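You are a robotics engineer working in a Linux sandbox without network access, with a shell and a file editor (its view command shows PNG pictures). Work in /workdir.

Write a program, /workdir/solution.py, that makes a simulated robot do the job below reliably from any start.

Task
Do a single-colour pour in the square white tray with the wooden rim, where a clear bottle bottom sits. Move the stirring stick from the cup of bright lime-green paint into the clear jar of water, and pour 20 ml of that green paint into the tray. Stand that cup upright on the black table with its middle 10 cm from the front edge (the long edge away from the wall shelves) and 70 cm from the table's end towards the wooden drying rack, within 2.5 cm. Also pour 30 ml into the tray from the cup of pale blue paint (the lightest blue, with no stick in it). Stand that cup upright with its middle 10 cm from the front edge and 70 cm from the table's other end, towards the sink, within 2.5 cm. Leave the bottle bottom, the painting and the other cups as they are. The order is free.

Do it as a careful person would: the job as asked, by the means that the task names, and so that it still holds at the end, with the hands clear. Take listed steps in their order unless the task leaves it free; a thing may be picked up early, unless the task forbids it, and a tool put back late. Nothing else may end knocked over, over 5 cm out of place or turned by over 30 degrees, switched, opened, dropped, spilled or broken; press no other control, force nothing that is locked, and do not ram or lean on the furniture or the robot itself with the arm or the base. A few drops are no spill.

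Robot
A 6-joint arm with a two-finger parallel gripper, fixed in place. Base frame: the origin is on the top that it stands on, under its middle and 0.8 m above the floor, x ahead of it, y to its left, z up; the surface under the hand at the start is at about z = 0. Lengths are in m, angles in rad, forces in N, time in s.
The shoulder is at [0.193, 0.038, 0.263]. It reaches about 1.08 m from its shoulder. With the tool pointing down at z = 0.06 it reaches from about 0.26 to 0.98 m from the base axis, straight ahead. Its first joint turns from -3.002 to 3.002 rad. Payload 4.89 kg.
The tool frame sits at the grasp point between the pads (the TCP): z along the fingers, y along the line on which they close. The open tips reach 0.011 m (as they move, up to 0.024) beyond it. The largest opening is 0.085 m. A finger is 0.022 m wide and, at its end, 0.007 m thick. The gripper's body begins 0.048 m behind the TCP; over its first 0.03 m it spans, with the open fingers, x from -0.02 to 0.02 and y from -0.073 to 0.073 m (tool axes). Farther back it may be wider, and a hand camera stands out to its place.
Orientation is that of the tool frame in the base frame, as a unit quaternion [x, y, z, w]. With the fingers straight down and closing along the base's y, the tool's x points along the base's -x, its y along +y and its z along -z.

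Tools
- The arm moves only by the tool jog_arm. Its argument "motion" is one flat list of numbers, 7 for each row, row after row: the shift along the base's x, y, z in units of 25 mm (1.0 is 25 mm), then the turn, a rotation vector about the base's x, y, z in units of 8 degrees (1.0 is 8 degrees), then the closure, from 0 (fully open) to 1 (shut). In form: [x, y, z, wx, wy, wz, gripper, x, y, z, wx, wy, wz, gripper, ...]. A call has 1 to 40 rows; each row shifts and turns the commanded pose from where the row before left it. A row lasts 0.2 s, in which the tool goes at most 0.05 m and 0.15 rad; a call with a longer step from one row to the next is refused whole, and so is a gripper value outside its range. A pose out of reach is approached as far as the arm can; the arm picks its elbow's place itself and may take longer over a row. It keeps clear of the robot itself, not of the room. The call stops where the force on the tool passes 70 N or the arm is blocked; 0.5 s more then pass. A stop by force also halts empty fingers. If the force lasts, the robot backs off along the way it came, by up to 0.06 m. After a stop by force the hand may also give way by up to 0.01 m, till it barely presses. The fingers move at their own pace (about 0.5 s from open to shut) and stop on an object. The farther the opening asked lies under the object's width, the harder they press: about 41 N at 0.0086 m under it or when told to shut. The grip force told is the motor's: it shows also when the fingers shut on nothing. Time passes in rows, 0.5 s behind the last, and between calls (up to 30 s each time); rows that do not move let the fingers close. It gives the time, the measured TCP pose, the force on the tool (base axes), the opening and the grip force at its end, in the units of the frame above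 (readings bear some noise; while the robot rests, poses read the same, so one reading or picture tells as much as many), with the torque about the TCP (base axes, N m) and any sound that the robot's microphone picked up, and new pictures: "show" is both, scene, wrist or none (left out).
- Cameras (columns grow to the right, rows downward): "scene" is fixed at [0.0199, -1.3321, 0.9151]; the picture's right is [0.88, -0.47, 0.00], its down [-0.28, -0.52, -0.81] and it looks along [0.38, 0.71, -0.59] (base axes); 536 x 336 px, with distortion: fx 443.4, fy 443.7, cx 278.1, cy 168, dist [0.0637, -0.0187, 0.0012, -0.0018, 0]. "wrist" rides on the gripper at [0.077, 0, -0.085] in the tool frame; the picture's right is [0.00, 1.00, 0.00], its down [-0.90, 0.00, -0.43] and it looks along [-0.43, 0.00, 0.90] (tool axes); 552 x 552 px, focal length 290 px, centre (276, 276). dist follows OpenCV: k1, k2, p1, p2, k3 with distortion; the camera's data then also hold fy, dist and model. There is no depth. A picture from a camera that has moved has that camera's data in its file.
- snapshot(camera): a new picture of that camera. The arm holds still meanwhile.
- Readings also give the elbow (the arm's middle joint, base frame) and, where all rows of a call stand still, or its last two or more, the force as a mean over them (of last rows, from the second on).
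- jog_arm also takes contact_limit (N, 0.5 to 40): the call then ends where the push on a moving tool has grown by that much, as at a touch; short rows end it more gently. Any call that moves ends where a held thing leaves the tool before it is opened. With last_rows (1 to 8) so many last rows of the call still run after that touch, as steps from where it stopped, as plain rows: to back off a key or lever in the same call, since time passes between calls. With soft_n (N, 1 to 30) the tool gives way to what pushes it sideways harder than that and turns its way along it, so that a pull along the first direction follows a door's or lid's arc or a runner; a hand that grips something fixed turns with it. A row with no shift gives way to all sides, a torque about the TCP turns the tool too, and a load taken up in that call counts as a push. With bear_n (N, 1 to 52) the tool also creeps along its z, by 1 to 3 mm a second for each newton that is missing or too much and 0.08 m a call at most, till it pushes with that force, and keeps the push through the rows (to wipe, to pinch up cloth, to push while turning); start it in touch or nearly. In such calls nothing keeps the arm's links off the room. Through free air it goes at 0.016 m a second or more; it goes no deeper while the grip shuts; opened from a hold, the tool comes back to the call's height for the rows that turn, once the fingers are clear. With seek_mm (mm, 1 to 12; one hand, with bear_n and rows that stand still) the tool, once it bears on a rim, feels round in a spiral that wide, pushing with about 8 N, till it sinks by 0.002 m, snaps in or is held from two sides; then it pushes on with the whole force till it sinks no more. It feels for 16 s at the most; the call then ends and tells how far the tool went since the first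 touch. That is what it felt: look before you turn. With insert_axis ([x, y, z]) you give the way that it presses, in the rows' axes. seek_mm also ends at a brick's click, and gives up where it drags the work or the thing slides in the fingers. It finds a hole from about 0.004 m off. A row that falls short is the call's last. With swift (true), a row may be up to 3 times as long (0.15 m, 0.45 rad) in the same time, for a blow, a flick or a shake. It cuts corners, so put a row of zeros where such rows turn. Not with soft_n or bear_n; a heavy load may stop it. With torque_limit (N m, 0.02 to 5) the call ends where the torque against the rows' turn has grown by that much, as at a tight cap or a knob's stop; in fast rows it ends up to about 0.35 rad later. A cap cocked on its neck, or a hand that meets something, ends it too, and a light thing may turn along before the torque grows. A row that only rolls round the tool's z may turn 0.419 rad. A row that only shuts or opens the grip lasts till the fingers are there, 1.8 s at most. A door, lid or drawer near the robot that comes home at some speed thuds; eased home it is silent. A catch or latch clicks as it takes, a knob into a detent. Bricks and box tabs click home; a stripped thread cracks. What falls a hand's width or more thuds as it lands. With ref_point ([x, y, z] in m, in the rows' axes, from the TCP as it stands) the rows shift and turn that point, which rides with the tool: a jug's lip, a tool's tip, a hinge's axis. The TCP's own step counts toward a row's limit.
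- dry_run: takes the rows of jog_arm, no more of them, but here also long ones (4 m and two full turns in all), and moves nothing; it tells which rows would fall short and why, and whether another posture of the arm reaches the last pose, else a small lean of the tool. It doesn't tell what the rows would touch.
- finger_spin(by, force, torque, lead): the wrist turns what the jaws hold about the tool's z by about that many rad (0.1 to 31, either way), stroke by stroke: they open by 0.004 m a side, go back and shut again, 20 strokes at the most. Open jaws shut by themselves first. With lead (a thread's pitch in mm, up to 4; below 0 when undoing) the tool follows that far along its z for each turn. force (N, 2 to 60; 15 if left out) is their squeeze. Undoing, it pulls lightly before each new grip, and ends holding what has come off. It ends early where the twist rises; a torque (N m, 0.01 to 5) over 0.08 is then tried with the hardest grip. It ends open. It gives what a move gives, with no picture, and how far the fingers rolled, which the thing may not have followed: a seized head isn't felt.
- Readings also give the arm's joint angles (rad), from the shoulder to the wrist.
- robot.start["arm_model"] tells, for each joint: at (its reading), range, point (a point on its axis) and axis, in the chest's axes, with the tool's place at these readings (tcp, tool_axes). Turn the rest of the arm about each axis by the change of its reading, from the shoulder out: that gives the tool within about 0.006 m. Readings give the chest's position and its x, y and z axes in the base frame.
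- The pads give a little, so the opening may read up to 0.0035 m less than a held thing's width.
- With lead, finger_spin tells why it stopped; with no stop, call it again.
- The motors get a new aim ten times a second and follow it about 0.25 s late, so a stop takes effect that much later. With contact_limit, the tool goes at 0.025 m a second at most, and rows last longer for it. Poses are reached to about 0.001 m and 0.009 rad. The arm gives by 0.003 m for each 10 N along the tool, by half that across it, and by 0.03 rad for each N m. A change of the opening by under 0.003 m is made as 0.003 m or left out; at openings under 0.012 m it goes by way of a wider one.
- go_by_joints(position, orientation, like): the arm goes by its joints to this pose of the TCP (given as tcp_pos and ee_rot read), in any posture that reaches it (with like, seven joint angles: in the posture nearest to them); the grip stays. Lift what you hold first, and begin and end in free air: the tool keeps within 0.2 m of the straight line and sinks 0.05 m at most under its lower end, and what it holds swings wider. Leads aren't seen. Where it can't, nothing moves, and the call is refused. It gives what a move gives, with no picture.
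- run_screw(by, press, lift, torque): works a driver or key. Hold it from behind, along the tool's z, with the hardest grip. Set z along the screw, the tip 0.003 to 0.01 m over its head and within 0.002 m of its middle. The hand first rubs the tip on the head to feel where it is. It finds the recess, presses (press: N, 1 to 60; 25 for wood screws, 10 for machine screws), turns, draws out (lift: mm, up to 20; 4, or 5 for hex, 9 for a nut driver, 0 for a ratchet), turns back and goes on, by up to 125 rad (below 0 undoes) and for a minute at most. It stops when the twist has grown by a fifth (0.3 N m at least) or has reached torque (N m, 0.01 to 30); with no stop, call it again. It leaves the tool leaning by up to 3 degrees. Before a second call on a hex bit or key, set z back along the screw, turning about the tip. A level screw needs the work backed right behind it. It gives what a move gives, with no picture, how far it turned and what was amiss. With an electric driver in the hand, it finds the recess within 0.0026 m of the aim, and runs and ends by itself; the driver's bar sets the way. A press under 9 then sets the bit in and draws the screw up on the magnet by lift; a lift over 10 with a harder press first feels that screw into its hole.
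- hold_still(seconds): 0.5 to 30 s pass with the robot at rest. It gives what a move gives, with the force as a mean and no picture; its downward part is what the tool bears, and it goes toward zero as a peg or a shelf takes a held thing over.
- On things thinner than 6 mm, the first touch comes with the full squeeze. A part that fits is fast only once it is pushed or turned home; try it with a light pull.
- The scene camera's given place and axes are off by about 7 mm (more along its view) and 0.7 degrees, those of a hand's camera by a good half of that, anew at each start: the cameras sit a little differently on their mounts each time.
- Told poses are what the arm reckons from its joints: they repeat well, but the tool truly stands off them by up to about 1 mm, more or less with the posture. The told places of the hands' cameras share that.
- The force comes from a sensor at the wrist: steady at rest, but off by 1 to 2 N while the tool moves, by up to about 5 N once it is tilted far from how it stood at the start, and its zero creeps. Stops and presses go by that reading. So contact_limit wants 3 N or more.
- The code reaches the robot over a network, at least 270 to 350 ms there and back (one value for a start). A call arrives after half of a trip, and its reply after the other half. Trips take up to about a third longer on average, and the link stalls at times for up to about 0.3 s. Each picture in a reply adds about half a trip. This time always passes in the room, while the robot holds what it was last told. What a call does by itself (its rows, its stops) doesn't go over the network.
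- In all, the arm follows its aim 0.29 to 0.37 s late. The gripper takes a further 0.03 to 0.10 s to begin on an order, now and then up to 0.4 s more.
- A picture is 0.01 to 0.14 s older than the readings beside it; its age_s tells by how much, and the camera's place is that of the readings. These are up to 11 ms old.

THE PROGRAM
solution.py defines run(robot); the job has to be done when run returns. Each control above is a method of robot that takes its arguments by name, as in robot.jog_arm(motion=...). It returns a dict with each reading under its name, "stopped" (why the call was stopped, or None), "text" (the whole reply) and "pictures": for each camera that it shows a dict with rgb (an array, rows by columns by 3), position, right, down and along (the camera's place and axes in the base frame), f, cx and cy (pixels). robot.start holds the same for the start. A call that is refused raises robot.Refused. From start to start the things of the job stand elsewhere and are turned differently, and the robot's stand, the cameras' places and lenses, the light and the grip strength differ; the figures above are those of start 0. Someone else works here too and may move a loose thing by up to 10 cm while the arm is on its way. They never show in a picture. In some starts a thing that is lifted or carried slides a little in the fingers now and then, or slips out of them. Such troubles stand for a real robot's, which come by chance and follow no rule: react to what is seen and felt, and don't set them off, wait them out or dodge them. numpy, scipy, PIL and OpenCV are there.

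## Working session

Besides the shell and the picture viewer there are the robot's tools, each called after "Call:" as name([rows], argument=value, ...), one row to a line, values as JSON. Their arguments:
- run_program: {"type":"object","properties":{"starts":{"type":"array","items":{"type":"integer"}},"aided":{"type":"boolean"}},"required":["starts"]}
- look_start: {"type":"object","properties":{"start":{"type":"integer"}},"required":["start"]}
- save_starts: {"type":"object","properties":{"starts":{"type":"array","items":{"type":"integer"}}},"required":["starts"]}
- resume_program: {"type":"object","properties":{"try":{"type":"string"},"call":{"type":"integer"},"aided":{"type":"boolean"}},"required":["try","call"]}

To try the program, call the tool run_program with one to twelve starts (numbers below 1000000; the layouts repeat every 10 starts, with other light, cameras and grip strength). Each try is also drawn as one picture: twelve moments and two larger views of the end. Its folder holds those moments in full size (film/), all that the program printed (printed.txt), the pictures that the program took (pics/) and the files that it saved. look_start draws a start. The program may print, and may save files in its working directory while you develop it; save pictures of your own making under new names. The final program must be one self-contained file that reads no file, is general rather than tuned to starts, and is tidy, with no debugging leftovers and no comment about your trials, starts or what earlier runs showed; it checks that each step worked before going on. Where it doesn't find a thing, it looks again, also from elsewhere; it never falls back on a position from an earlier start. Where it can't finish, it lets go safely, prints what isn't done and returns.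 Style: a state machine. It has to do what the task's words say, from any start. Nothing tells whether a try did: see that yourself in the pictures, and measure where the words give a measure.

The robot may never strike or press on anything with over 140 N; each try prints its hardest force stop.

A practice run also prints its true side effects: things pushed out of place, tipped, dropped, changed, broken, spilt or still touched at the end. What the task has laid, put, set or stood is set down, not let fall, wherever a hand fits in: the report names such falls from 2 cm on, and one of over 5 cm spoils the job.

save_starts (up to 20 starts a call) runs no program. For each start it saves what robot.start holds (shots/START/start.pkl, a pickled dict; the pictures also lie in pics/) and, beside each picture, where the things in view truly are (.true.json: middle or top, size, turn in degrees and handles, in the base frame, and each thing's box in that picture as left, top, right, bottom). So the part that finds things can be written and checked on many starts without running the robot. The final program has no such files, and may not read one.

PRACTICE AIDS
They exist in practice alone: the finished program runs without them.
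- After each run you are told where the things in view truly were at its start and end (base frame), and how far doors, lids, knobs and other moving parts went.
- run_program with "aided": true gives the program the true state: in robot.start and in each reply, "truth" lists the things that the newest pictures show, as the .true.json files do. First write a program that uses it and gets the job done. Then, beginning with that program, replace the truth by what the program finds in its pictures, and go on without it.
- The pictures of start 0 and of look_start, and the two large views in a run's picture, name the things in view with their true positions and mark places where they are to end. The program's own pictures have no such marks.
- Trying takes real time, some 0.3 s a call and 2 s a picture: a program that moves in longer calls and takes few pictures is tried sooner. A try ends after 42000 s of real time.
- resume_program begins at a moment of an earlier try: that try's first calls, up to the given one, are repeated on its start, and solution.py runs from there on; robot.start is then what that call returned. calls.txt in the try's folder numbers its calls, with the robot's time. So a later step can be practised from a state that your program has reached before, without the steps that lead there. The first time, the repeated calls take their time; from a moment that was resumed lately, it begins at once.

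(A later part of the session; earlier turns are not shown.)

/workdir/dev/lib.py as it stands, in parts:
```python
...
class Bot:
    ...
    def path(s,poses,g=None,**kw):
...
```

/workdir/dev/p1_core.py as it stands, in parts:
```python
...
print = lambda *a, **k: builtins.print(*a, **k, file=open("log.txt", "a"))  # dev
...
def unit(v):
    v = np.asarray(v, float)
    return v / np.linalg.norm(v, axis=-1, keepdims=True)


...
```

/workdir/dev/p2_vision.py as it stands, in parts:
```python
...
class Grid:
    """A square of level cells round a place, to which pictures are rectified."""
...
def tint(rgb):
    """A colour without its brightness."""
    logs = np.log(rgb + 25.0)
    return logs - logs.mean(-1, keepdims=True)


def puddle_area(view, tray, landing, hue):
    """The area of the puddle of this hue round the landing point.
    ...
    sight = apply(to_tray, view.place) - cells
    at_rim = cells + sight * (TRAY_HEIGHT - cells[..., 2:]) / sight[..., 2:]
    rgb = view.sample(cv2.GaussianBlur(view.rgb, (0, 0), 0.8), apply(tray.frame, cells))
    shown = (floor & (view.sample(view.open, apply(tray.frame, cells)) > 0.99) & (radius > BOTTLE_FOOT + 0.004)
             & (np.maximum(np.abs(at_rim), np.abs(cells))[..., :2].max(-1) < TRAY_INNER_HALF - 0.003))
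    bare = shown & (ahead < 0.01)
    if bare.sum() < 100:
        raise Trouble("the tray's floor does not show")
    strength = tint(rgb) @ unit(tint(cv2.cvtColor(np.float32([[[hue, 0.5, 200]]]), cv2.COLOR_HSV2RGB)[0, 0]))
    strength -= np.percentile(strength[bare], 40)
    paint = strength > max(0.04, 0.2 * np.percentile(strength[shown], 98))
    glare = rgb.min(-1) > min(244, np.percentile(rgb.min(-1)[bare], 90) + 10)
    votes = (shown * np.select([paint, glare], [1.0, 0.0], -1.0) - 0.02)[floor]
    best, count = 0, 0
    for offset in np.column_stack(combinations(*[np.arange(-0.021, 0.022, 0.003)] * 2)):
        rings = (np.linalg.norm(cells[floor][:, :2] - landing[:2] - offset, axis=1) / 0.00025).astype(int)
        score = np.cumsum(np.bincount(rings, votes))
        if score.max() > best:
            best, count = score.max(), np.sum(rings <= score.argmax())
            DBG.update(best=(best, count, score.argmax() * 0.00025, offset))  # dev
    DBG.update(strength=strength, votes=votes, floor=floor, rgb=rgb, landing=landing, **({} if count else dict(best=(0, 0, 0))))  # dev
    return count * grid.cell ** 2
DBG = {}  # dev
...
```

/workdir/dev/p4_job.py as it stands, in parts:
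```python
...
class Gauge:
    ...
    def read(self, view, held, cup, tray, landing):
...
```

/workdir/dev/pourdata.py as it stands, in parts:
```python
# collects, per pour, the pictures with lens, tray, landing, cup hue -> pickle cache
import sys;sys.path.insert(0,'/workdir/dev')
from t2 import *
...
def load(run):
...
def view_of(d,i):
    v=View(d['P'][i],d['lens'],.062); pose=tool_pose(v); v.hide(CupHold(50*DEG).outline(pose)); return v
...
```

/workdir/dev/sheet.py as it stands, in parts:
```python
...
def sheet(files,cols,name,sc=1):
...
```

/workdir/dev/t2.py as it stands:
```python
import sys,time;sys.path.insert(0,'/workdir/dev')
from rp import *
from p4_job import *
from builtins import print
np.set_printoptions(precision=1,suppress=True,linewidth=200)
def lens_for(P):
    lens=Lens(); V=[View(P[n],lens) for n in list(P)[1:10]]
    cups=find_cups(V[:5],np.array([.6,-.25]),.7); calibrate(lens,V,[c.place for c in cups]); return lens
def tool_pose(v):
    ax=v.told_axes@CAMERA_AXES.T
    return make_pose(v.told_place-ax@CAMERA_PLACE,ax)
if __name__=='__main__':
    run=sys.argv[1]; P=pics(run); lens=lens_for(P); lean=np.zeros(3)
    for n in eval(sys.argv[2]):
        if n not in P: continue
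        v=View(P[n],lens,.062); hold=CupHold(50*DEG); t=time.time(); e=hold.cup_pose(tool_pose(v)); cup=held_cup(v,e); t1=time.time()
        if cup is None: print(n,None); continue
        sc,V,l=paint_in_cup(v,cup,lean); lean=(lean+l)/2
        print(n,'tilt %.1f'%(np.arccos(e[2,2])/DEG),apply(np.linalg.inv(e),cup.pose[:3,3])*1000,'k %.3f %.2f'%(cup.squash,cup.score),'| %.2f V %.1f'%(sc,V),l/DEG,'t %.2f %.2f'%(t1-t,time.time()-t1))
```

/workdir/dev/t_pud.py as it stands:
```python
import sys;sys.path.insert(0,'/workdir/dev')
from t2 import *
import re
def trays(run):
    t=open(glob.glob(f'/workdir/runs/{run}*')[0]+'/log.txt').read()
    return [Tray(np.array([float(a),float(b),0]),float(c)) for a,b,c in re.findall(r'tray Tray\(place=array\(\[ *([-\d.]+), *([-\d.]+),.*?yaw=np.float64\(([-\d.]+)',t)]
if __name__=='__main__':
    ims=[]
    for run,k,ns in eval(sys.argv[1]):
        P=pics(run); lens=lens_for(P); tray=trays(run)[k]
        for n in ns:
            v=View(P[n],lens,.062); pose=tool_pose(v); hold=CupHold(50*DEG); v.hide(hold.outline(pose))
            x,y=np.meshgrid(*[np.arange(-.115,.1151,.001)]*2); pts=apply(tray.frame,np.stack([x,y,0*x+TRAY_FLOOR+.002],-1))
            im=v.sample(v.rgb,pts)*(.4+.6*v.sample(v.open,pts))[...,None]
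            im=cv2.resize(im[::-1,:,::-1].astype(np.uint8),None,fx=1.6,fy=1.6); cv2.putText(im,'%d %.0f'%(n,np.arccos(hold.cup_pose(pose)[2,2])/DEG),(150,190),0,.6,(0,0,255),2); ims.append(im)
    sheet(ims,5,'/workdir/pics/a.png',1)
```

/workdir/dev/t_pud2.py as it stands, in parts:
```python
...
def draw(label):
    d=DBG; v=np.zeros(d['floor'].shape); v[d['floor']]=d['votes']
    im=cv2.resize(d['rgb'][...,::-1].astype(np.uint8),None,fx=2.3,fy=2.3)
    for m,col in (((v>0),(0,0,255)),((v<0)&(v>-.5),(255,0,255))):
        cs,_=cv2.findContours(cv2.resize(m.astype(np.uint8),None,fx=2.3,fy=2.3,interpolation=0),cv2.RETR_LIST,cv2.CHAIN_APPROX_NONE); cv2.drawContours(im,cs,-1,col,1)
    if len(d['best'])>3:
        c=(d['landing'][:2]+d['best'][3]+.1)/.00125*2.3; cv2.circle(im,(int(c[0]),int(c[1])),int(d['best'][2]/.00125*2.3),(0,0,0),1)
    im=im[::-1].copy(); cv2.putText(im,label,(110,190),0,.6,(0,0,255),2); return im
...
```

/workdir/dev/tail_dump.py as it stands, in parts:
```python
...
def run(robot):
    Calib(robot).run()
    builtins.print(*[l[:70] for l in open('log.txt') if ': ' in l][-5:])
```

View /workdir/pics/a.png

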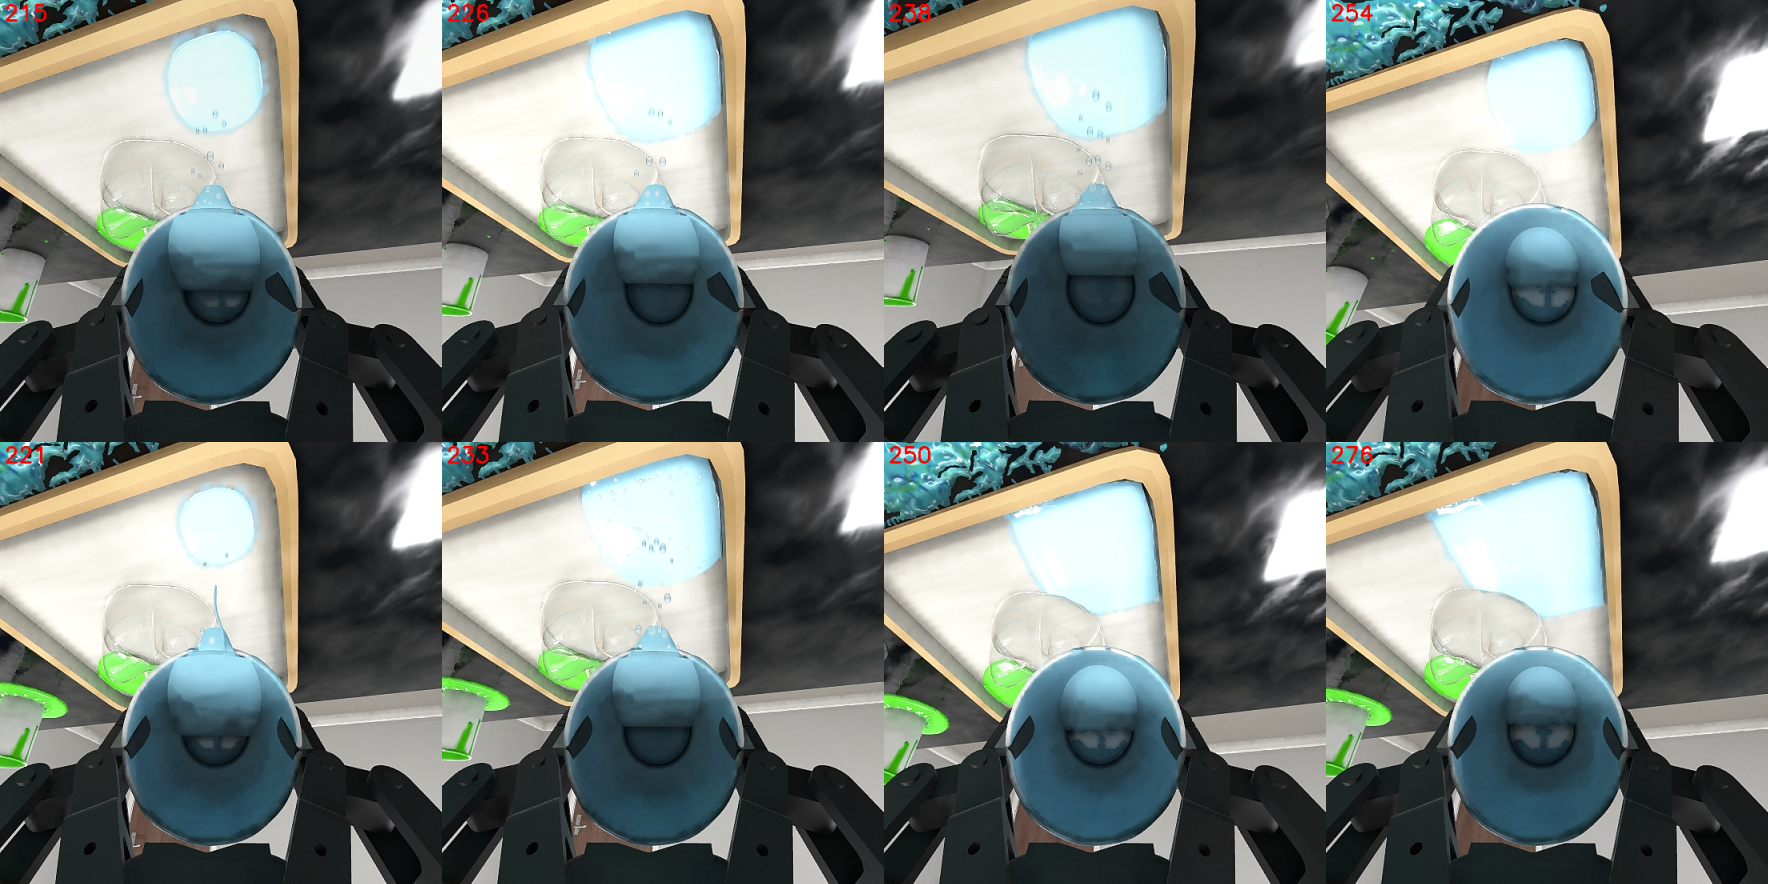

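```bash
cd /workdir; cat > dev/t_col.py <<'E'
import sys;sys.path.insert(0,'/workdir/dev')
from pourdata import *
S=[0,1,2,3,4,5,6,7,8,9,11,12]; ims=[]
for s in S:
    d=load(f'019_start{s}')[1]; n=len(d['ns'])
    hd=unit(tint(cv2.cvtColor(np.float32([[[d['hue'],.5,200]]]),cv2.COLOR_HSV2RGB)[0,0]))
    im=np.full((360,420,3),255,np.uint8); X=lambda r:((r-120)*3).astype(int).clip(0,419); Y=lambda t:((.3-t)*800).astype(int).clip(0,359)
    for t in np.arange(-.1,.3,.05): im[Y(t)]=200 if abs(t)>.01 else 0
    for r in np.arange(140,260,20): im[:,X(r)]=200
    for ii,col in ((range(2,12,2),(0,0,255)),(range(n-14,n,2),(255,0,0))):
        for i in ii:
            puddle_area(view_of(d,i),d['tray'],d['landing'],d['hue']); D=DBG
            v=np.zeros(D['floor'].shape); v[D['floor']]=D['votes']; g=Grid(np.zeros(3),.1,.00125)
            near=np.linalg.norm(g.points-D['landing'],axis=-1)
            m=(np.abs(v+.02)>.5)|(D['rgb'].min(-1)>235); m&=(near<(.06 if col[2] else .03))&(np.abs(g.points).max(-1)<.095)&(np.linalg.norm(g.points,axis=-1)>.055)
            px=D['rgb'][m][::2]; im[Y(tint(px)@hd),X(px[:,0])]=col
    cv2.putText(im,str(s),(5,25),0,.9,(0,0,0),2); ims.append(im)
sheet(ims,4,'/workdir/pics/b.png',1)
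E
python dev/t_col.py
```

```text
Traceback (most recent call last):
  File "/workdir/dev/t_col.py", line 5, in <module>
    d=load(f'019_start{s}')[1]; n=len(d['ns'])
      ~~~~^^^^^^^^^^^^^^^^^
  File "/workdir/dev/pourdata.py", line 17, in load
    a,b,c=re.findall(r'tray Tray\(place=array\(\[ *([-\d.]+), *([-\d.]+),.*?yaw=np.float64\(([-\d.]+)',before)[-1]
          ~~~~~~~~~~~~~~~~~~~~~~~~~~~~~~~~~~~~~~~~~~~~~~~~~~~~~~~~~~~~~~~~~~~~~~~~~~~~~~~~~~~~~~~~~~~~~~~~~~~~^^^^
IndexError: list index out of range
```

View /workdir/pics/b.png

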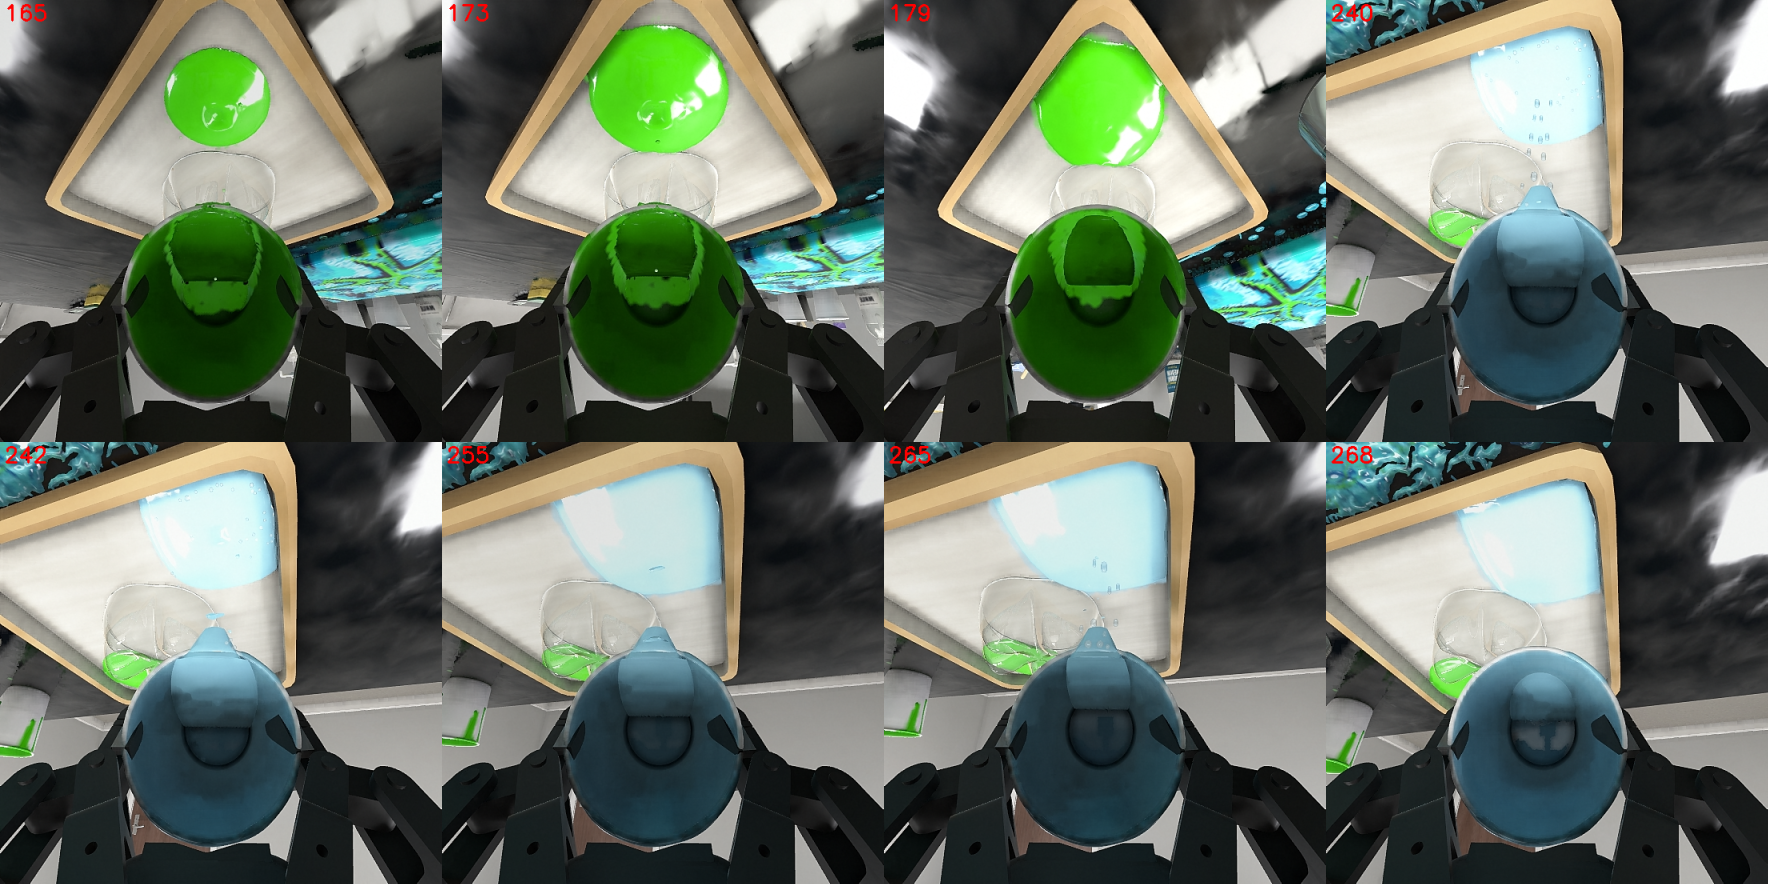

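```bash
cd /workdir; grep -h "tray Tray" runs/019_start*/log.txt | cut -c1-130 | sort | uniq | head -30; sed -i 's/\*(\[-\\d.\]+), \*(\[-\\d.\]+),\.\*?yaw=np.float64/*([-\\d.]+) *, *([-\\d.]+) *,.*?yaw=np.float64/' dev/pourdata.py; grep -n "tray Tray" dev/pourdata.py; rm pics/b.png; python dev/t_col.py; ls -la pics/b.png
```

```text
  tray Tray(place=array([ 0.51533642, -0.54357169,  0.        ]), yaw=np.float64(0.7853981633974483))
  tray Tray(place=array([ 0.54900885, -0.50647703,  0.        ]), yaw=np.float64(0.7853981633974483))
  tray Tray(place=array([ 0.54995901, -0.50713241,  0.        ]), yaw=np.float64(0.7853981633974483))
  tray Tray(place=array([ 0.55140809, -0.50834266,  0.        ]), yaw=np.float64(0.7853981633974483))
  tray Tray(place=array([ 0.55140809, -0.51134266,  0.        ]), yaw=np.float64(0.7853981633974483))
  tray Tray(place=array([ 0.55142048, -0.50990865,  0.        ]), yaw=np.float64(0.7853981633974483))
  tray Tray(place=array([ 0.55145697, -0.50919466,  0.        ]), yaw=np.float64(0.7853981633974483))
  tray Tray(place=array([ 0.55200885, -0.50947703,  0.        ]), yaw=np.float64(0.7853981633974483))
  tray Tray(place=array([ 0.55227779, -0.50924806,  0.        ]), yaw=np.float64(0.7853981633974483))
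  tray Tray(place=array([ 0.55244829, -0.51269952,  0.        ]), yaw=np.float64(0.7853981633974483))
  tray Tray(place=array([ 0.55254729, -0.5803401 ,  0.        ]), yaw=np.float64(0.7853981633974483))
  tray Tray(place=array([ 0.55264014, -0.50888486,  0.        ]), yaw=np.float64(0.7853981633974483))
  tray Tray(place=array([ 0.55280856, -0.50980601,  0.        ]), yaw=np.float64(0.7853981633974483))
  tray Tray(place=array([ 0.65173379, -0.02814806,  0.        ]), yaw=np.float64(0.0))
17:        a,b,c=re.findall(r'tray Tray\(place=array\(\[ *([-\d.]+) *, *([-\d.]+) *,.*?yaw=np.float64\(([-\d.]+)',before)[-1]
-rw-r--r-- 1 agent agent 154433 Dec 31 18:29 pics/b.png
```

View /workdir/pics/b.png

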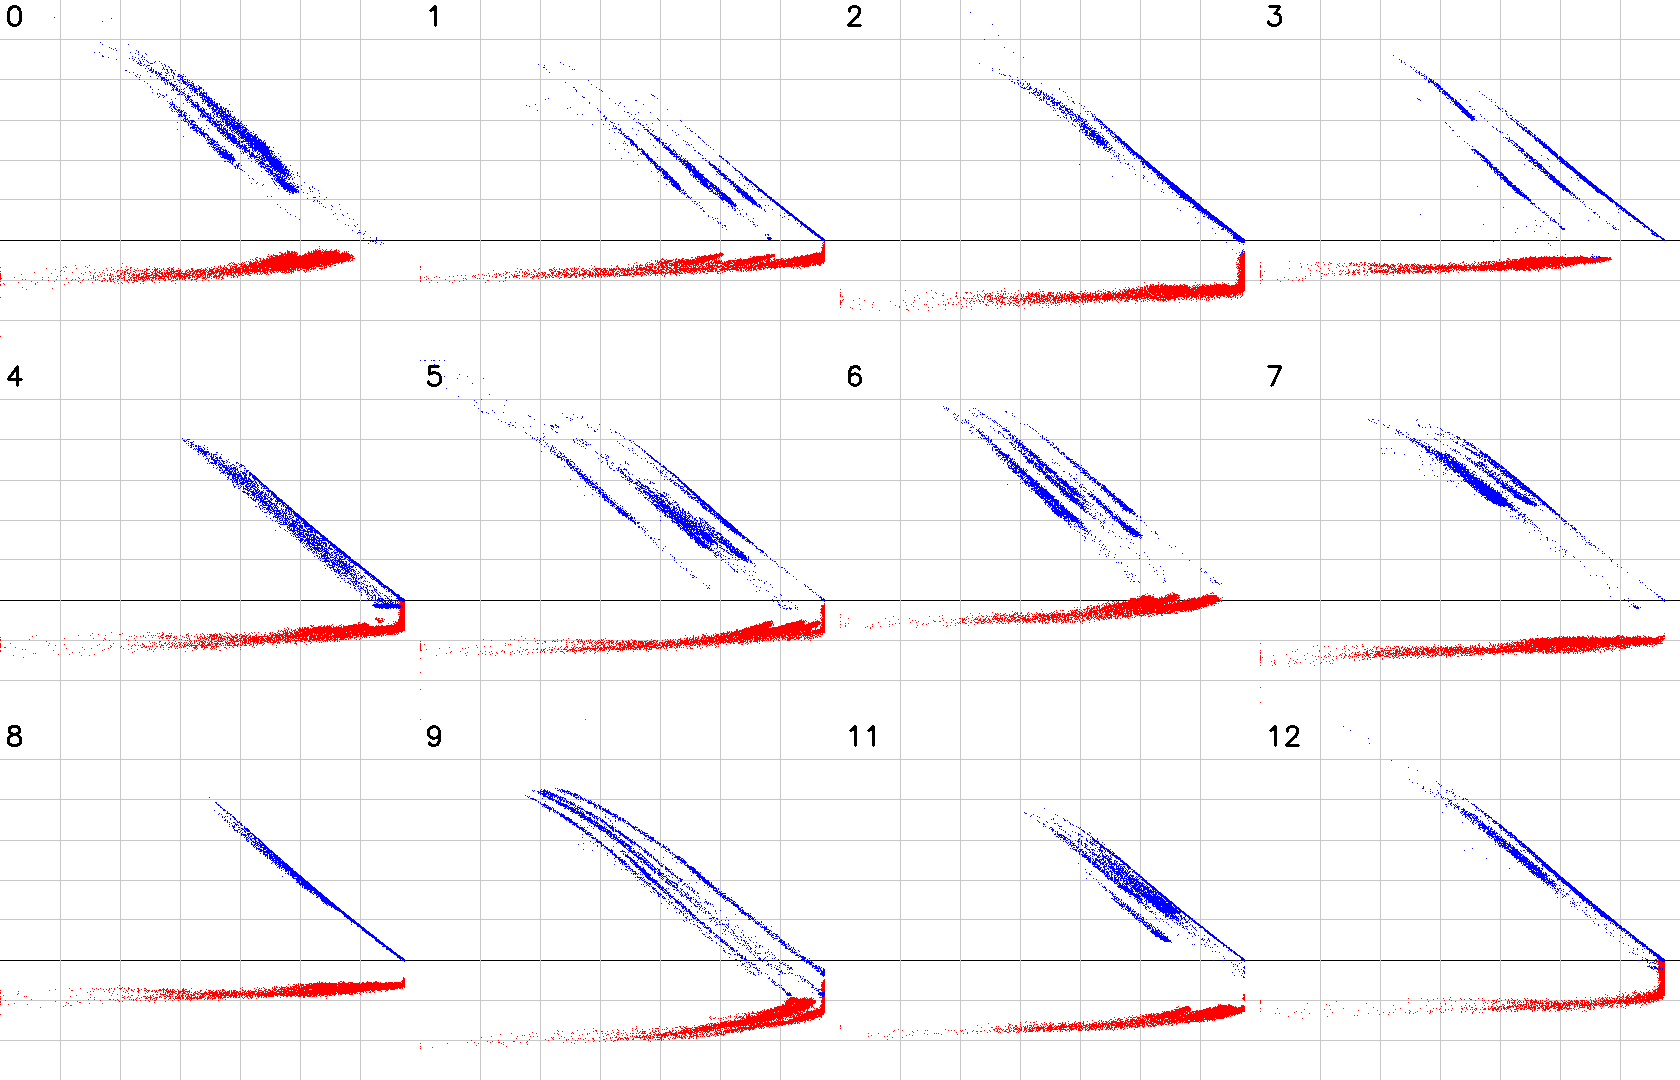

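```bash
cd /workdir; python - <<'E'
import re
p='dev/p2_vision.py'; s=open(p).read()
old=s[s.index("    strength = tint(rgb) @ unit("):s.index("    votes = (shown * np.select")]
new='''    colour = cv2.cvtColor(np.float32([[[hue, 0.5, 200]]]), cv2.COLOR_HSV2RGB)[0, 0]
    strength, absorbed = tint(rgb) @ unit(tint(colour)), rgb[..., colour.argmin()]
    cast = np.percentile(strength[bare], 40)
    strength -= max(cast, cast / 2)     # the floor's bright parts lose some of their colour cast
    paint = (strength > max(0.035, 0.2 * np.percentile(strength[shown], 98))) & (absorbed < 250)
    glare = (absorbed > min(244, np.percentile(absorbed[bare], 90) + 10)) & (strength > 0)
'''
s=s.replace(old,new); open(p,'w').write(s)
E
cat > dev/t_areas.py <<'E'
import sys;sys.path.insert(0,'/workdir/dev')
from pourdata import *
from multiprocessing import Pool
def go(run):
    out=''
    for d in load(run):
        a=[]
        for i in range(len(d['ns'])):
            try: a.append(puddle_area(view_of(d,i),d['tray'],d['landing'],d['hue'])*1e4)
            except Trouble: a.append(-1)
        j=next((i for i,x in enumerate(a) if x>.3),0)
        out+='%s/%d from %.0f: %s\n'%(run.split('start')[1],d['k'],d['tilt'][j],' '.join('%.0f'%x for x in a[j:]))
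    return out
runs=sorted([os.path.basename(f) for f in glob.glob(f'/workdir/runs/{sys.argv[1]}_start*')],key=lambda f:int(f.split('start')[1]))
print(''.join(Pool(4).map(go,runs)))
E
nproc; time python dev/t_areas.py 019
```

```text
2
0/0 from 73: 6 19 28 35 40 43 46 52 53 58 62 65 65
0/1 from 73: 1 25 39 49 54 58 62 66 68 71 73 74 76 79 81 84 70 72 87
1/0 from 73: 10 19 26 31 35 42 45 50 54 58 63 63 63
1/1 from 65: 1 2 10 19 23 28 34 39 46 47 52 54 56 61 62 47 68 69 69 51 71 71 71 54 73 74 73 51 77 78 77
2/0 from 79: 4 16 24 33 39 43 42 46 50 51 55 57 61 62
2/1 from 76: 13 33 47 59 62 65 67 69 69 70 71 72 75 77 78 79 79 81 82 84 85 86 87 89 90 91 93 93 94 95 96 9 97
3/0 from 79: 6 19 27 33 39 41 46 49 52 55 58 59 59
3/1 from 73: 1 22 33 39 47 52 56 62 61 68 61 73 63 77 80 82 82
4/0 from 72: 0 11 21 27 32 36 41 44 55 62 48 49
4/1 from 72: 7 29 45 54 60 62 65 67 69 70 69 70 69 69 69 69 70 69 69 76 80 82 87 87 87 86 88 87 87
5/0 from 78: 1 25 36 42 47 50 53 55 59 61 60
5/1 from 73: 17 36 47 51 59 63 68 68 68 68 68 68 68 68 76 81 67 86 87
6/0 from 74: 1 12 20 27 31 34 39 42 45 48 53 54 59 63 67 70
6/1 from 73: 8 24 34 41 47 54 59 62 67 70 73 75 77 79 81 83 69 87 87
7/0 from 78: 6 12 19 26 33 36 40 44 48 51 56 56 59 63 65
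7/1 from 65: 2 10 20 23 27 34 39 43 43 49 49 54 53 56 60 60 62 64 64 64 65 67 69 74 74 74 72 77 77 77
8/0 from 72: 7 15 23 32 37 43 48 51 56 61 62 62
8/1 from 81: 13 39 51 47 59 62 63 66 69 71 73 75 77 79 80 82 83 85
9/0 from 73: 12 22 29 33 39 42 46 50 53 56 60 61 61
9/1 from 74: 15 26 35 37 42 56 47 45 65 67 70 52 51 53 75 76 79 78 80 82 84 85 85 87 88 88 90 91 93 95 95 98 98 98 65 62
11/0 from 74: 12 27 36 42 47 51 56 59 61 62
11/1 from 74: 18 41 57 65 68 69 71 74 75 77 79 81 83 85 85 87 88 90 91 93 93 76 96
12/0 from 72: 1 9 17 25 30 35 39 44 47 51 62 69 69 69
12/1 from 75: 18 31 47 54 62 64 67 68 71 74 77 78 81 82 84 67 89 89

real	1m42.560s
user	3m17.945s
sys	0m0.939s
```

```bash
cd /workdir; python - <<'E'
import sys;sys.path.insert(0,'/workdir/dev')
from pourdata import *
from t_pud2 import draw
ims=[]
for s,k in ((0,1),(1,1),(3,1),(4,0),(5,1),(9,1),(11,1),(12,1),(8,1)):
    d=load(f'019_start{s}')[k]; top=0; c=0
    for i in range(12,len(d['ns'])):
        r=puddle_area(view_of(d,i),d['tray'],d['landing'],d['hue'])*1e4
        if r<top-3.5 and c<(4 if s==9 else 2): ims.append(draw('s%d %d %.0fd %.0f/%.0f'%(s,i,d['tilt'][i],r,top))); c+=1
        top=max(top,r)
sheet(ims[:20],5,'/workdir/pics/a.png',1); print(len(ims))
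E
```

```text
16
```

View /workdir/pics/a.png

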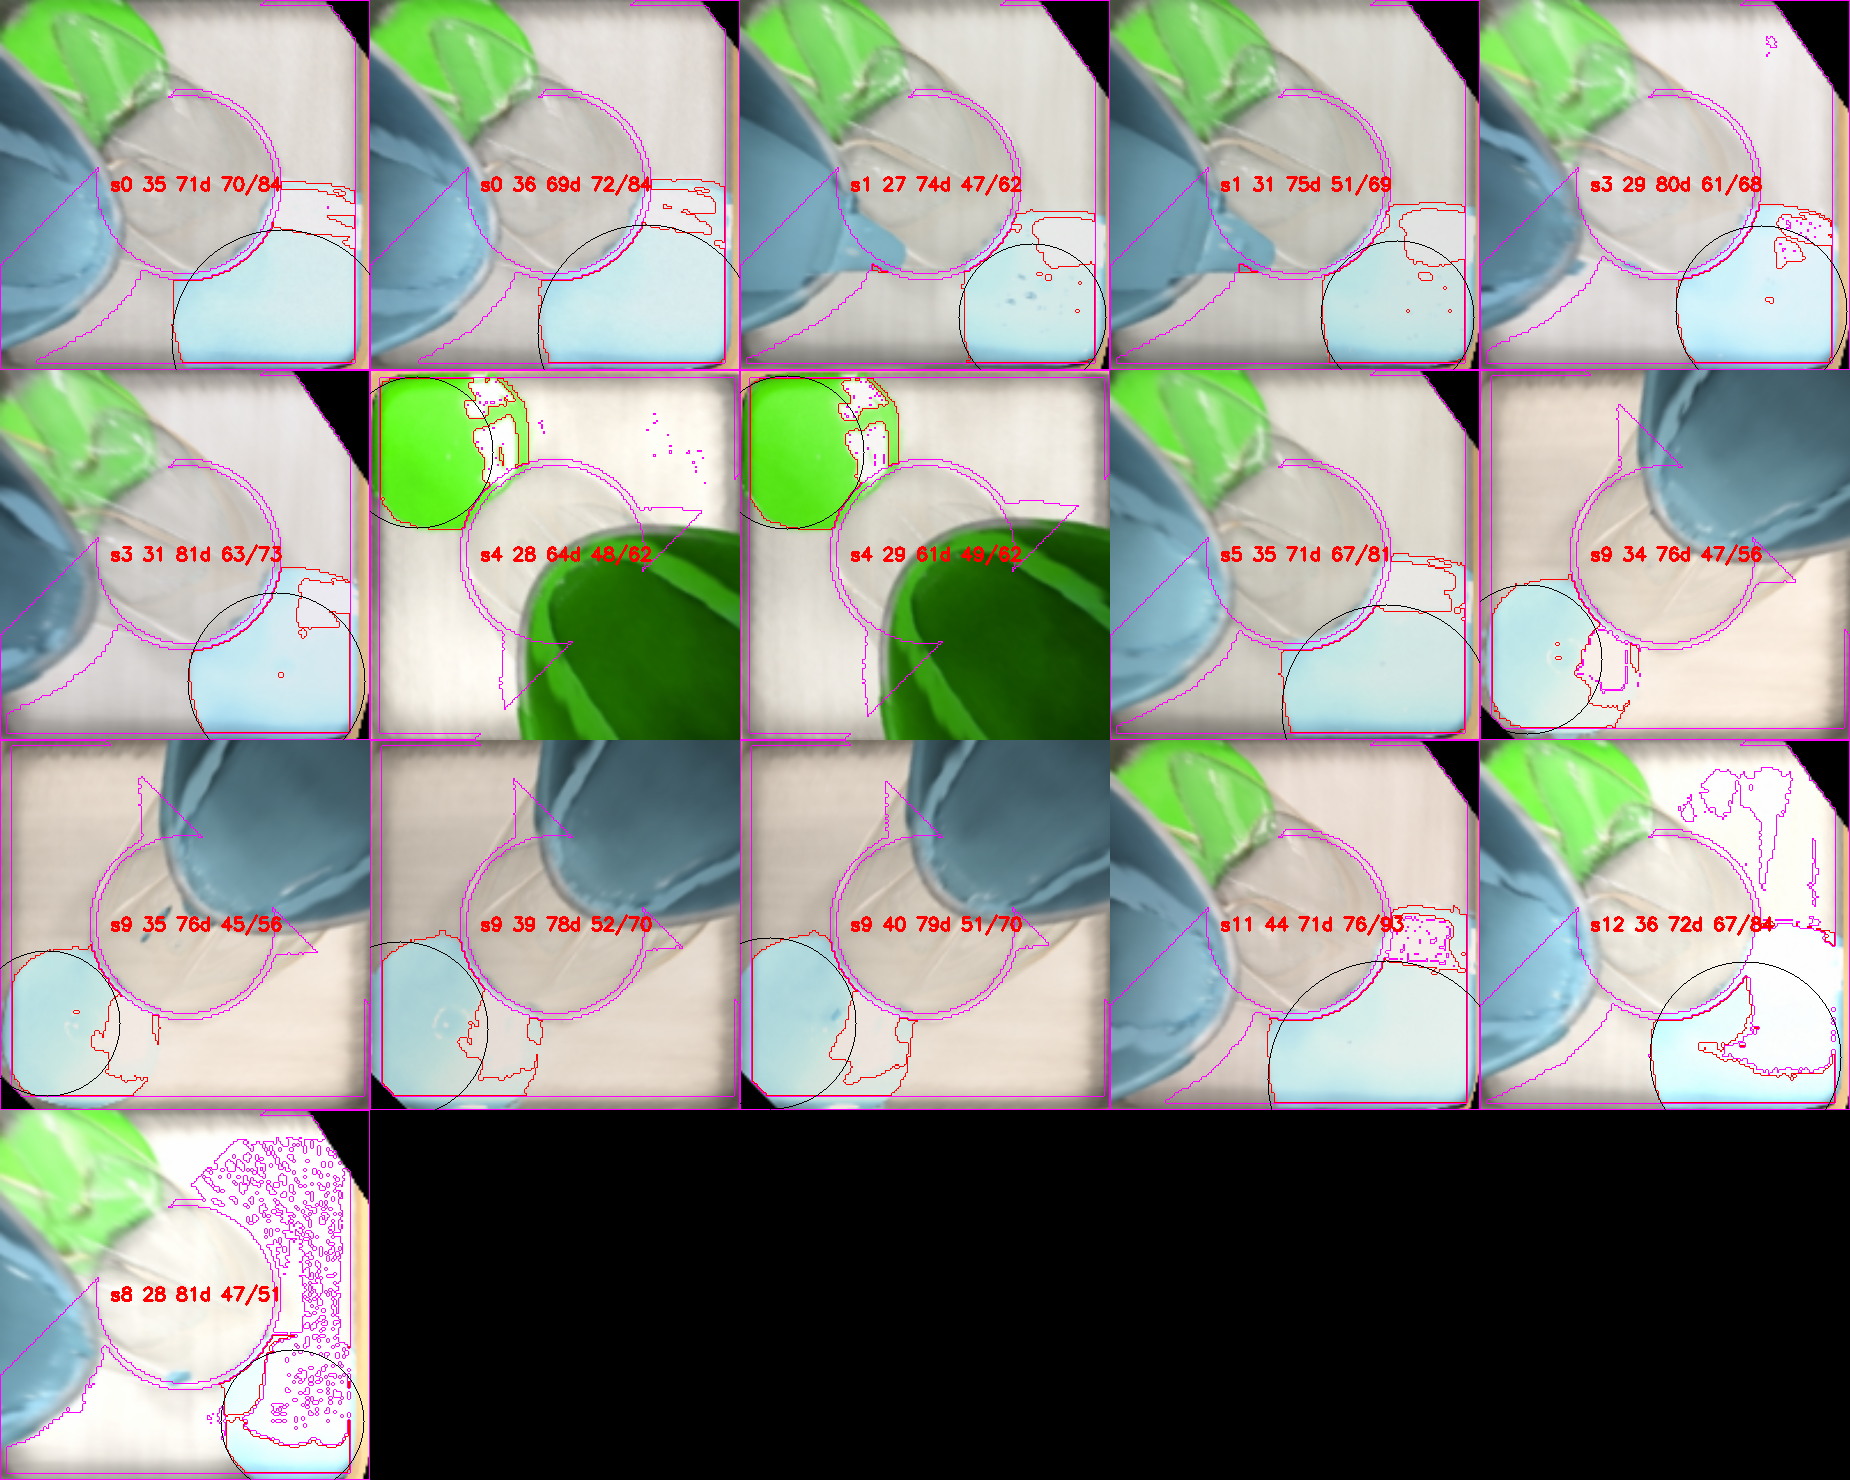

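```bash
cd /workdir; python - <<'E'
import re
p='dev/p2_vision.py'; s=open(p).read()
old=s[s.index("    glare = (absorbed"):s.index("    best, count = 0, 0")]
new='''    enclosed = cv2.morphologyEx((paint & shown).astype(np.uint8), cv2.MORPH_CLOSE,
                                cv2.getStructuringElement(cv2.MORPH_ELLIPSE, (35, 35)), borderValue=0)
    glare = (enclosed > 0) | (strength > 0.01) | (absorbed > 244)
    votes = (shown * np.select([paint, glare], [1.0, 0.0], -0.35) - 0.02)[floor]
'''
s=s.replace(old,new); open(p,'w').write(s)
E
cat > dev/t_areas.py <<'E'
import sys;sys.path.insert(0,'/workdir/dev')
from pourdata import *
from multiprocessing import Pool
cv2.setNumThreads(1)
def go(run):
    out=''
    for d in load(run):
        a=[]
        for i in range(len(d['ns'])):
            if d['tilt'][i]<70 and i<18 and len(sys.argv)<3: a.append(0); continue
            try: a.append(puddle_area(view_of(d,i),d['tray'],d['landing'],d['hue'])*1e4)
            except Trouble: a.append(-1)
        j=next((i for i,x in enumerate(a) if x>.3),0)
        out+='%s/%d from %.0f: %s\n'%(run.split('start')[1],d['k'],d['tilt'][j],' '.join('%.0f'%x for x in a[j:]))
    return out
runs=sorted([os.path.basename(f) for f in glob.glob(f'/workdir/runs/{sys.argv[1]}_start*')],key=lambda f:int(f.split('start')[1]))
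print(''.join(Pool(2).map(go,runs)))
E
time OMP_NUM_THREADS=1 python dev/t_areas.py 019 all
```

```text
0/0 from 73: 9 21 32 38 42 46 50 54 58 61 65 67 67
0/1 from 73: 4 26 43 51 56 61 65 67 69 71 73 75 77 80 82 84 86 89 89
1/0 from 72: 1 11 21 28 35 38 45 48 53 56 60 65 66 67
1/1 from 65: 1 5 28 21 24 29 37 41 48 49 54 58 58 62 63 64 69 70 70 69 72 72 72 74 75 75 75 74 79 79 79
2/0 from 79: 226 18 29 35 39 42 45 48 52 53 55 58 63 64
2/1 from 76: 18 35 49 60 63 66 67 69 71 71 72 73 75 78 78 79 80 82 83 85 85 86 88 90 91 92 93 95 96 96 97 91 99
3/0 from 79: 8 20 30 36 41 44 49 51 55 58 60 62 62
3/1 from 73: 8 24 40 43 49 53 58 64 66 69 71 73 76 78 80 83 83
4/0 from 64: 9 0 0 0 0 0 0 1 13 23 29 33 37 41 47 57 64 65 65
4/1 from 72: 19 31 46 58 62 63 66 68 71 71 71 71 71 71 71 71 71 70 70 76 81 83 88 88 88 88 88 88 89
5/0 from 78: 2 26 38 45 49 52 54 57 62 63 63
5/1 from 73: 20 38 48 57 61 64 69 69 70 69 69 69 69 70 77 82 86 88 89
6/0 from 74: 4 14 23 29 33 36 40 45 48 52 56 60 63 65 70 71
6/1 from 73: 14 25 36 43 49 54 59 64 68 70 73 76 78 80 82 84 86 89 88
7/0 from 78: 7 13 20 27 36 39 47 49 50 53 55 58 61 64 66
7/1 from 65: 5 12 20 24 30 35 41 45 45 51 51 56 55 58 61 61 64 66 65 65 65 68 71 75 75 75 73 78 78 78
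8/0 from 51: 11 0 0 0 0 0 0 0 0 0 9 0 0 7 0 0 7 17 25 34 41 47 50 54 59 62 63 63
8/1 from 81: 23 42 53 56 62 62 62 67 70 71 74 76 78 81 81 83 84 85
9/0 from 73: 13 24 30 35 40 45 48 53 56 57 62 63 63
9/1 from 73: 3 16 27 36 45 53 59 60 62 66 68 71 72 73 75 75 77 79 79 81 83 85 85 87 88 89 90 91 91 93 95 95 98 98 99 98 98
11/0 from 74: 13 30 39 45 51 55 59 62 63 65
11/1 from 71: 1 1 0 0 24 43 59 64 69 69 72 74 76 78 80 81 83 86 86 87 89 91 91 93 94 95 96
12/0 from 72: 1 10 19 26 32 36 41 45 50 54 63 69 71 71
12/1 from 75: 20 39 52 56 63 65 68 69 72 74 77 79 81 83 84 86 90 90

real	1m38.943s
user	3m11.732s
sys	0m0.708s
```

```bash
cd /workdir; cat > dev/t_pud3.py <<'E'
import sys;sys.path.insert(0,'/workdir/dev')
from pourdata import *
from t_pud2 import draw
ims=[]
for run,k,ii in eval(sys.argv[1]):
    d=load(run)[k]
    for i in ii:
        if i>=40 and isinstance(i,float): i=next(j for j,t in enumerate(d['tilt']) if t>=i)
        r=puddle_area(view_of(d,i),d['tray'],d['landing'],d['hue']); ims.append(draw('s%s %d %.0fd %.0f'%(run.split('start')[1],i,d['tilt'][i],r*1e4)))
sheet(ims,5,'/workdir/pics/a.png',1); print('ok')
E
sed -i 's/((v<0)&(v>-.5),(255,0,255))/((v<0)\&(v>-.1),(255,0,255))/' dev/t_pud2.py
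python dev/t_pud3.py "[('019_start2',0,[24,25]),('019_start1',1,[12,13,14]),('019_start4',0,[11,12]),('019_start8',0,[2,12,15])]"
```

```text
ok
```

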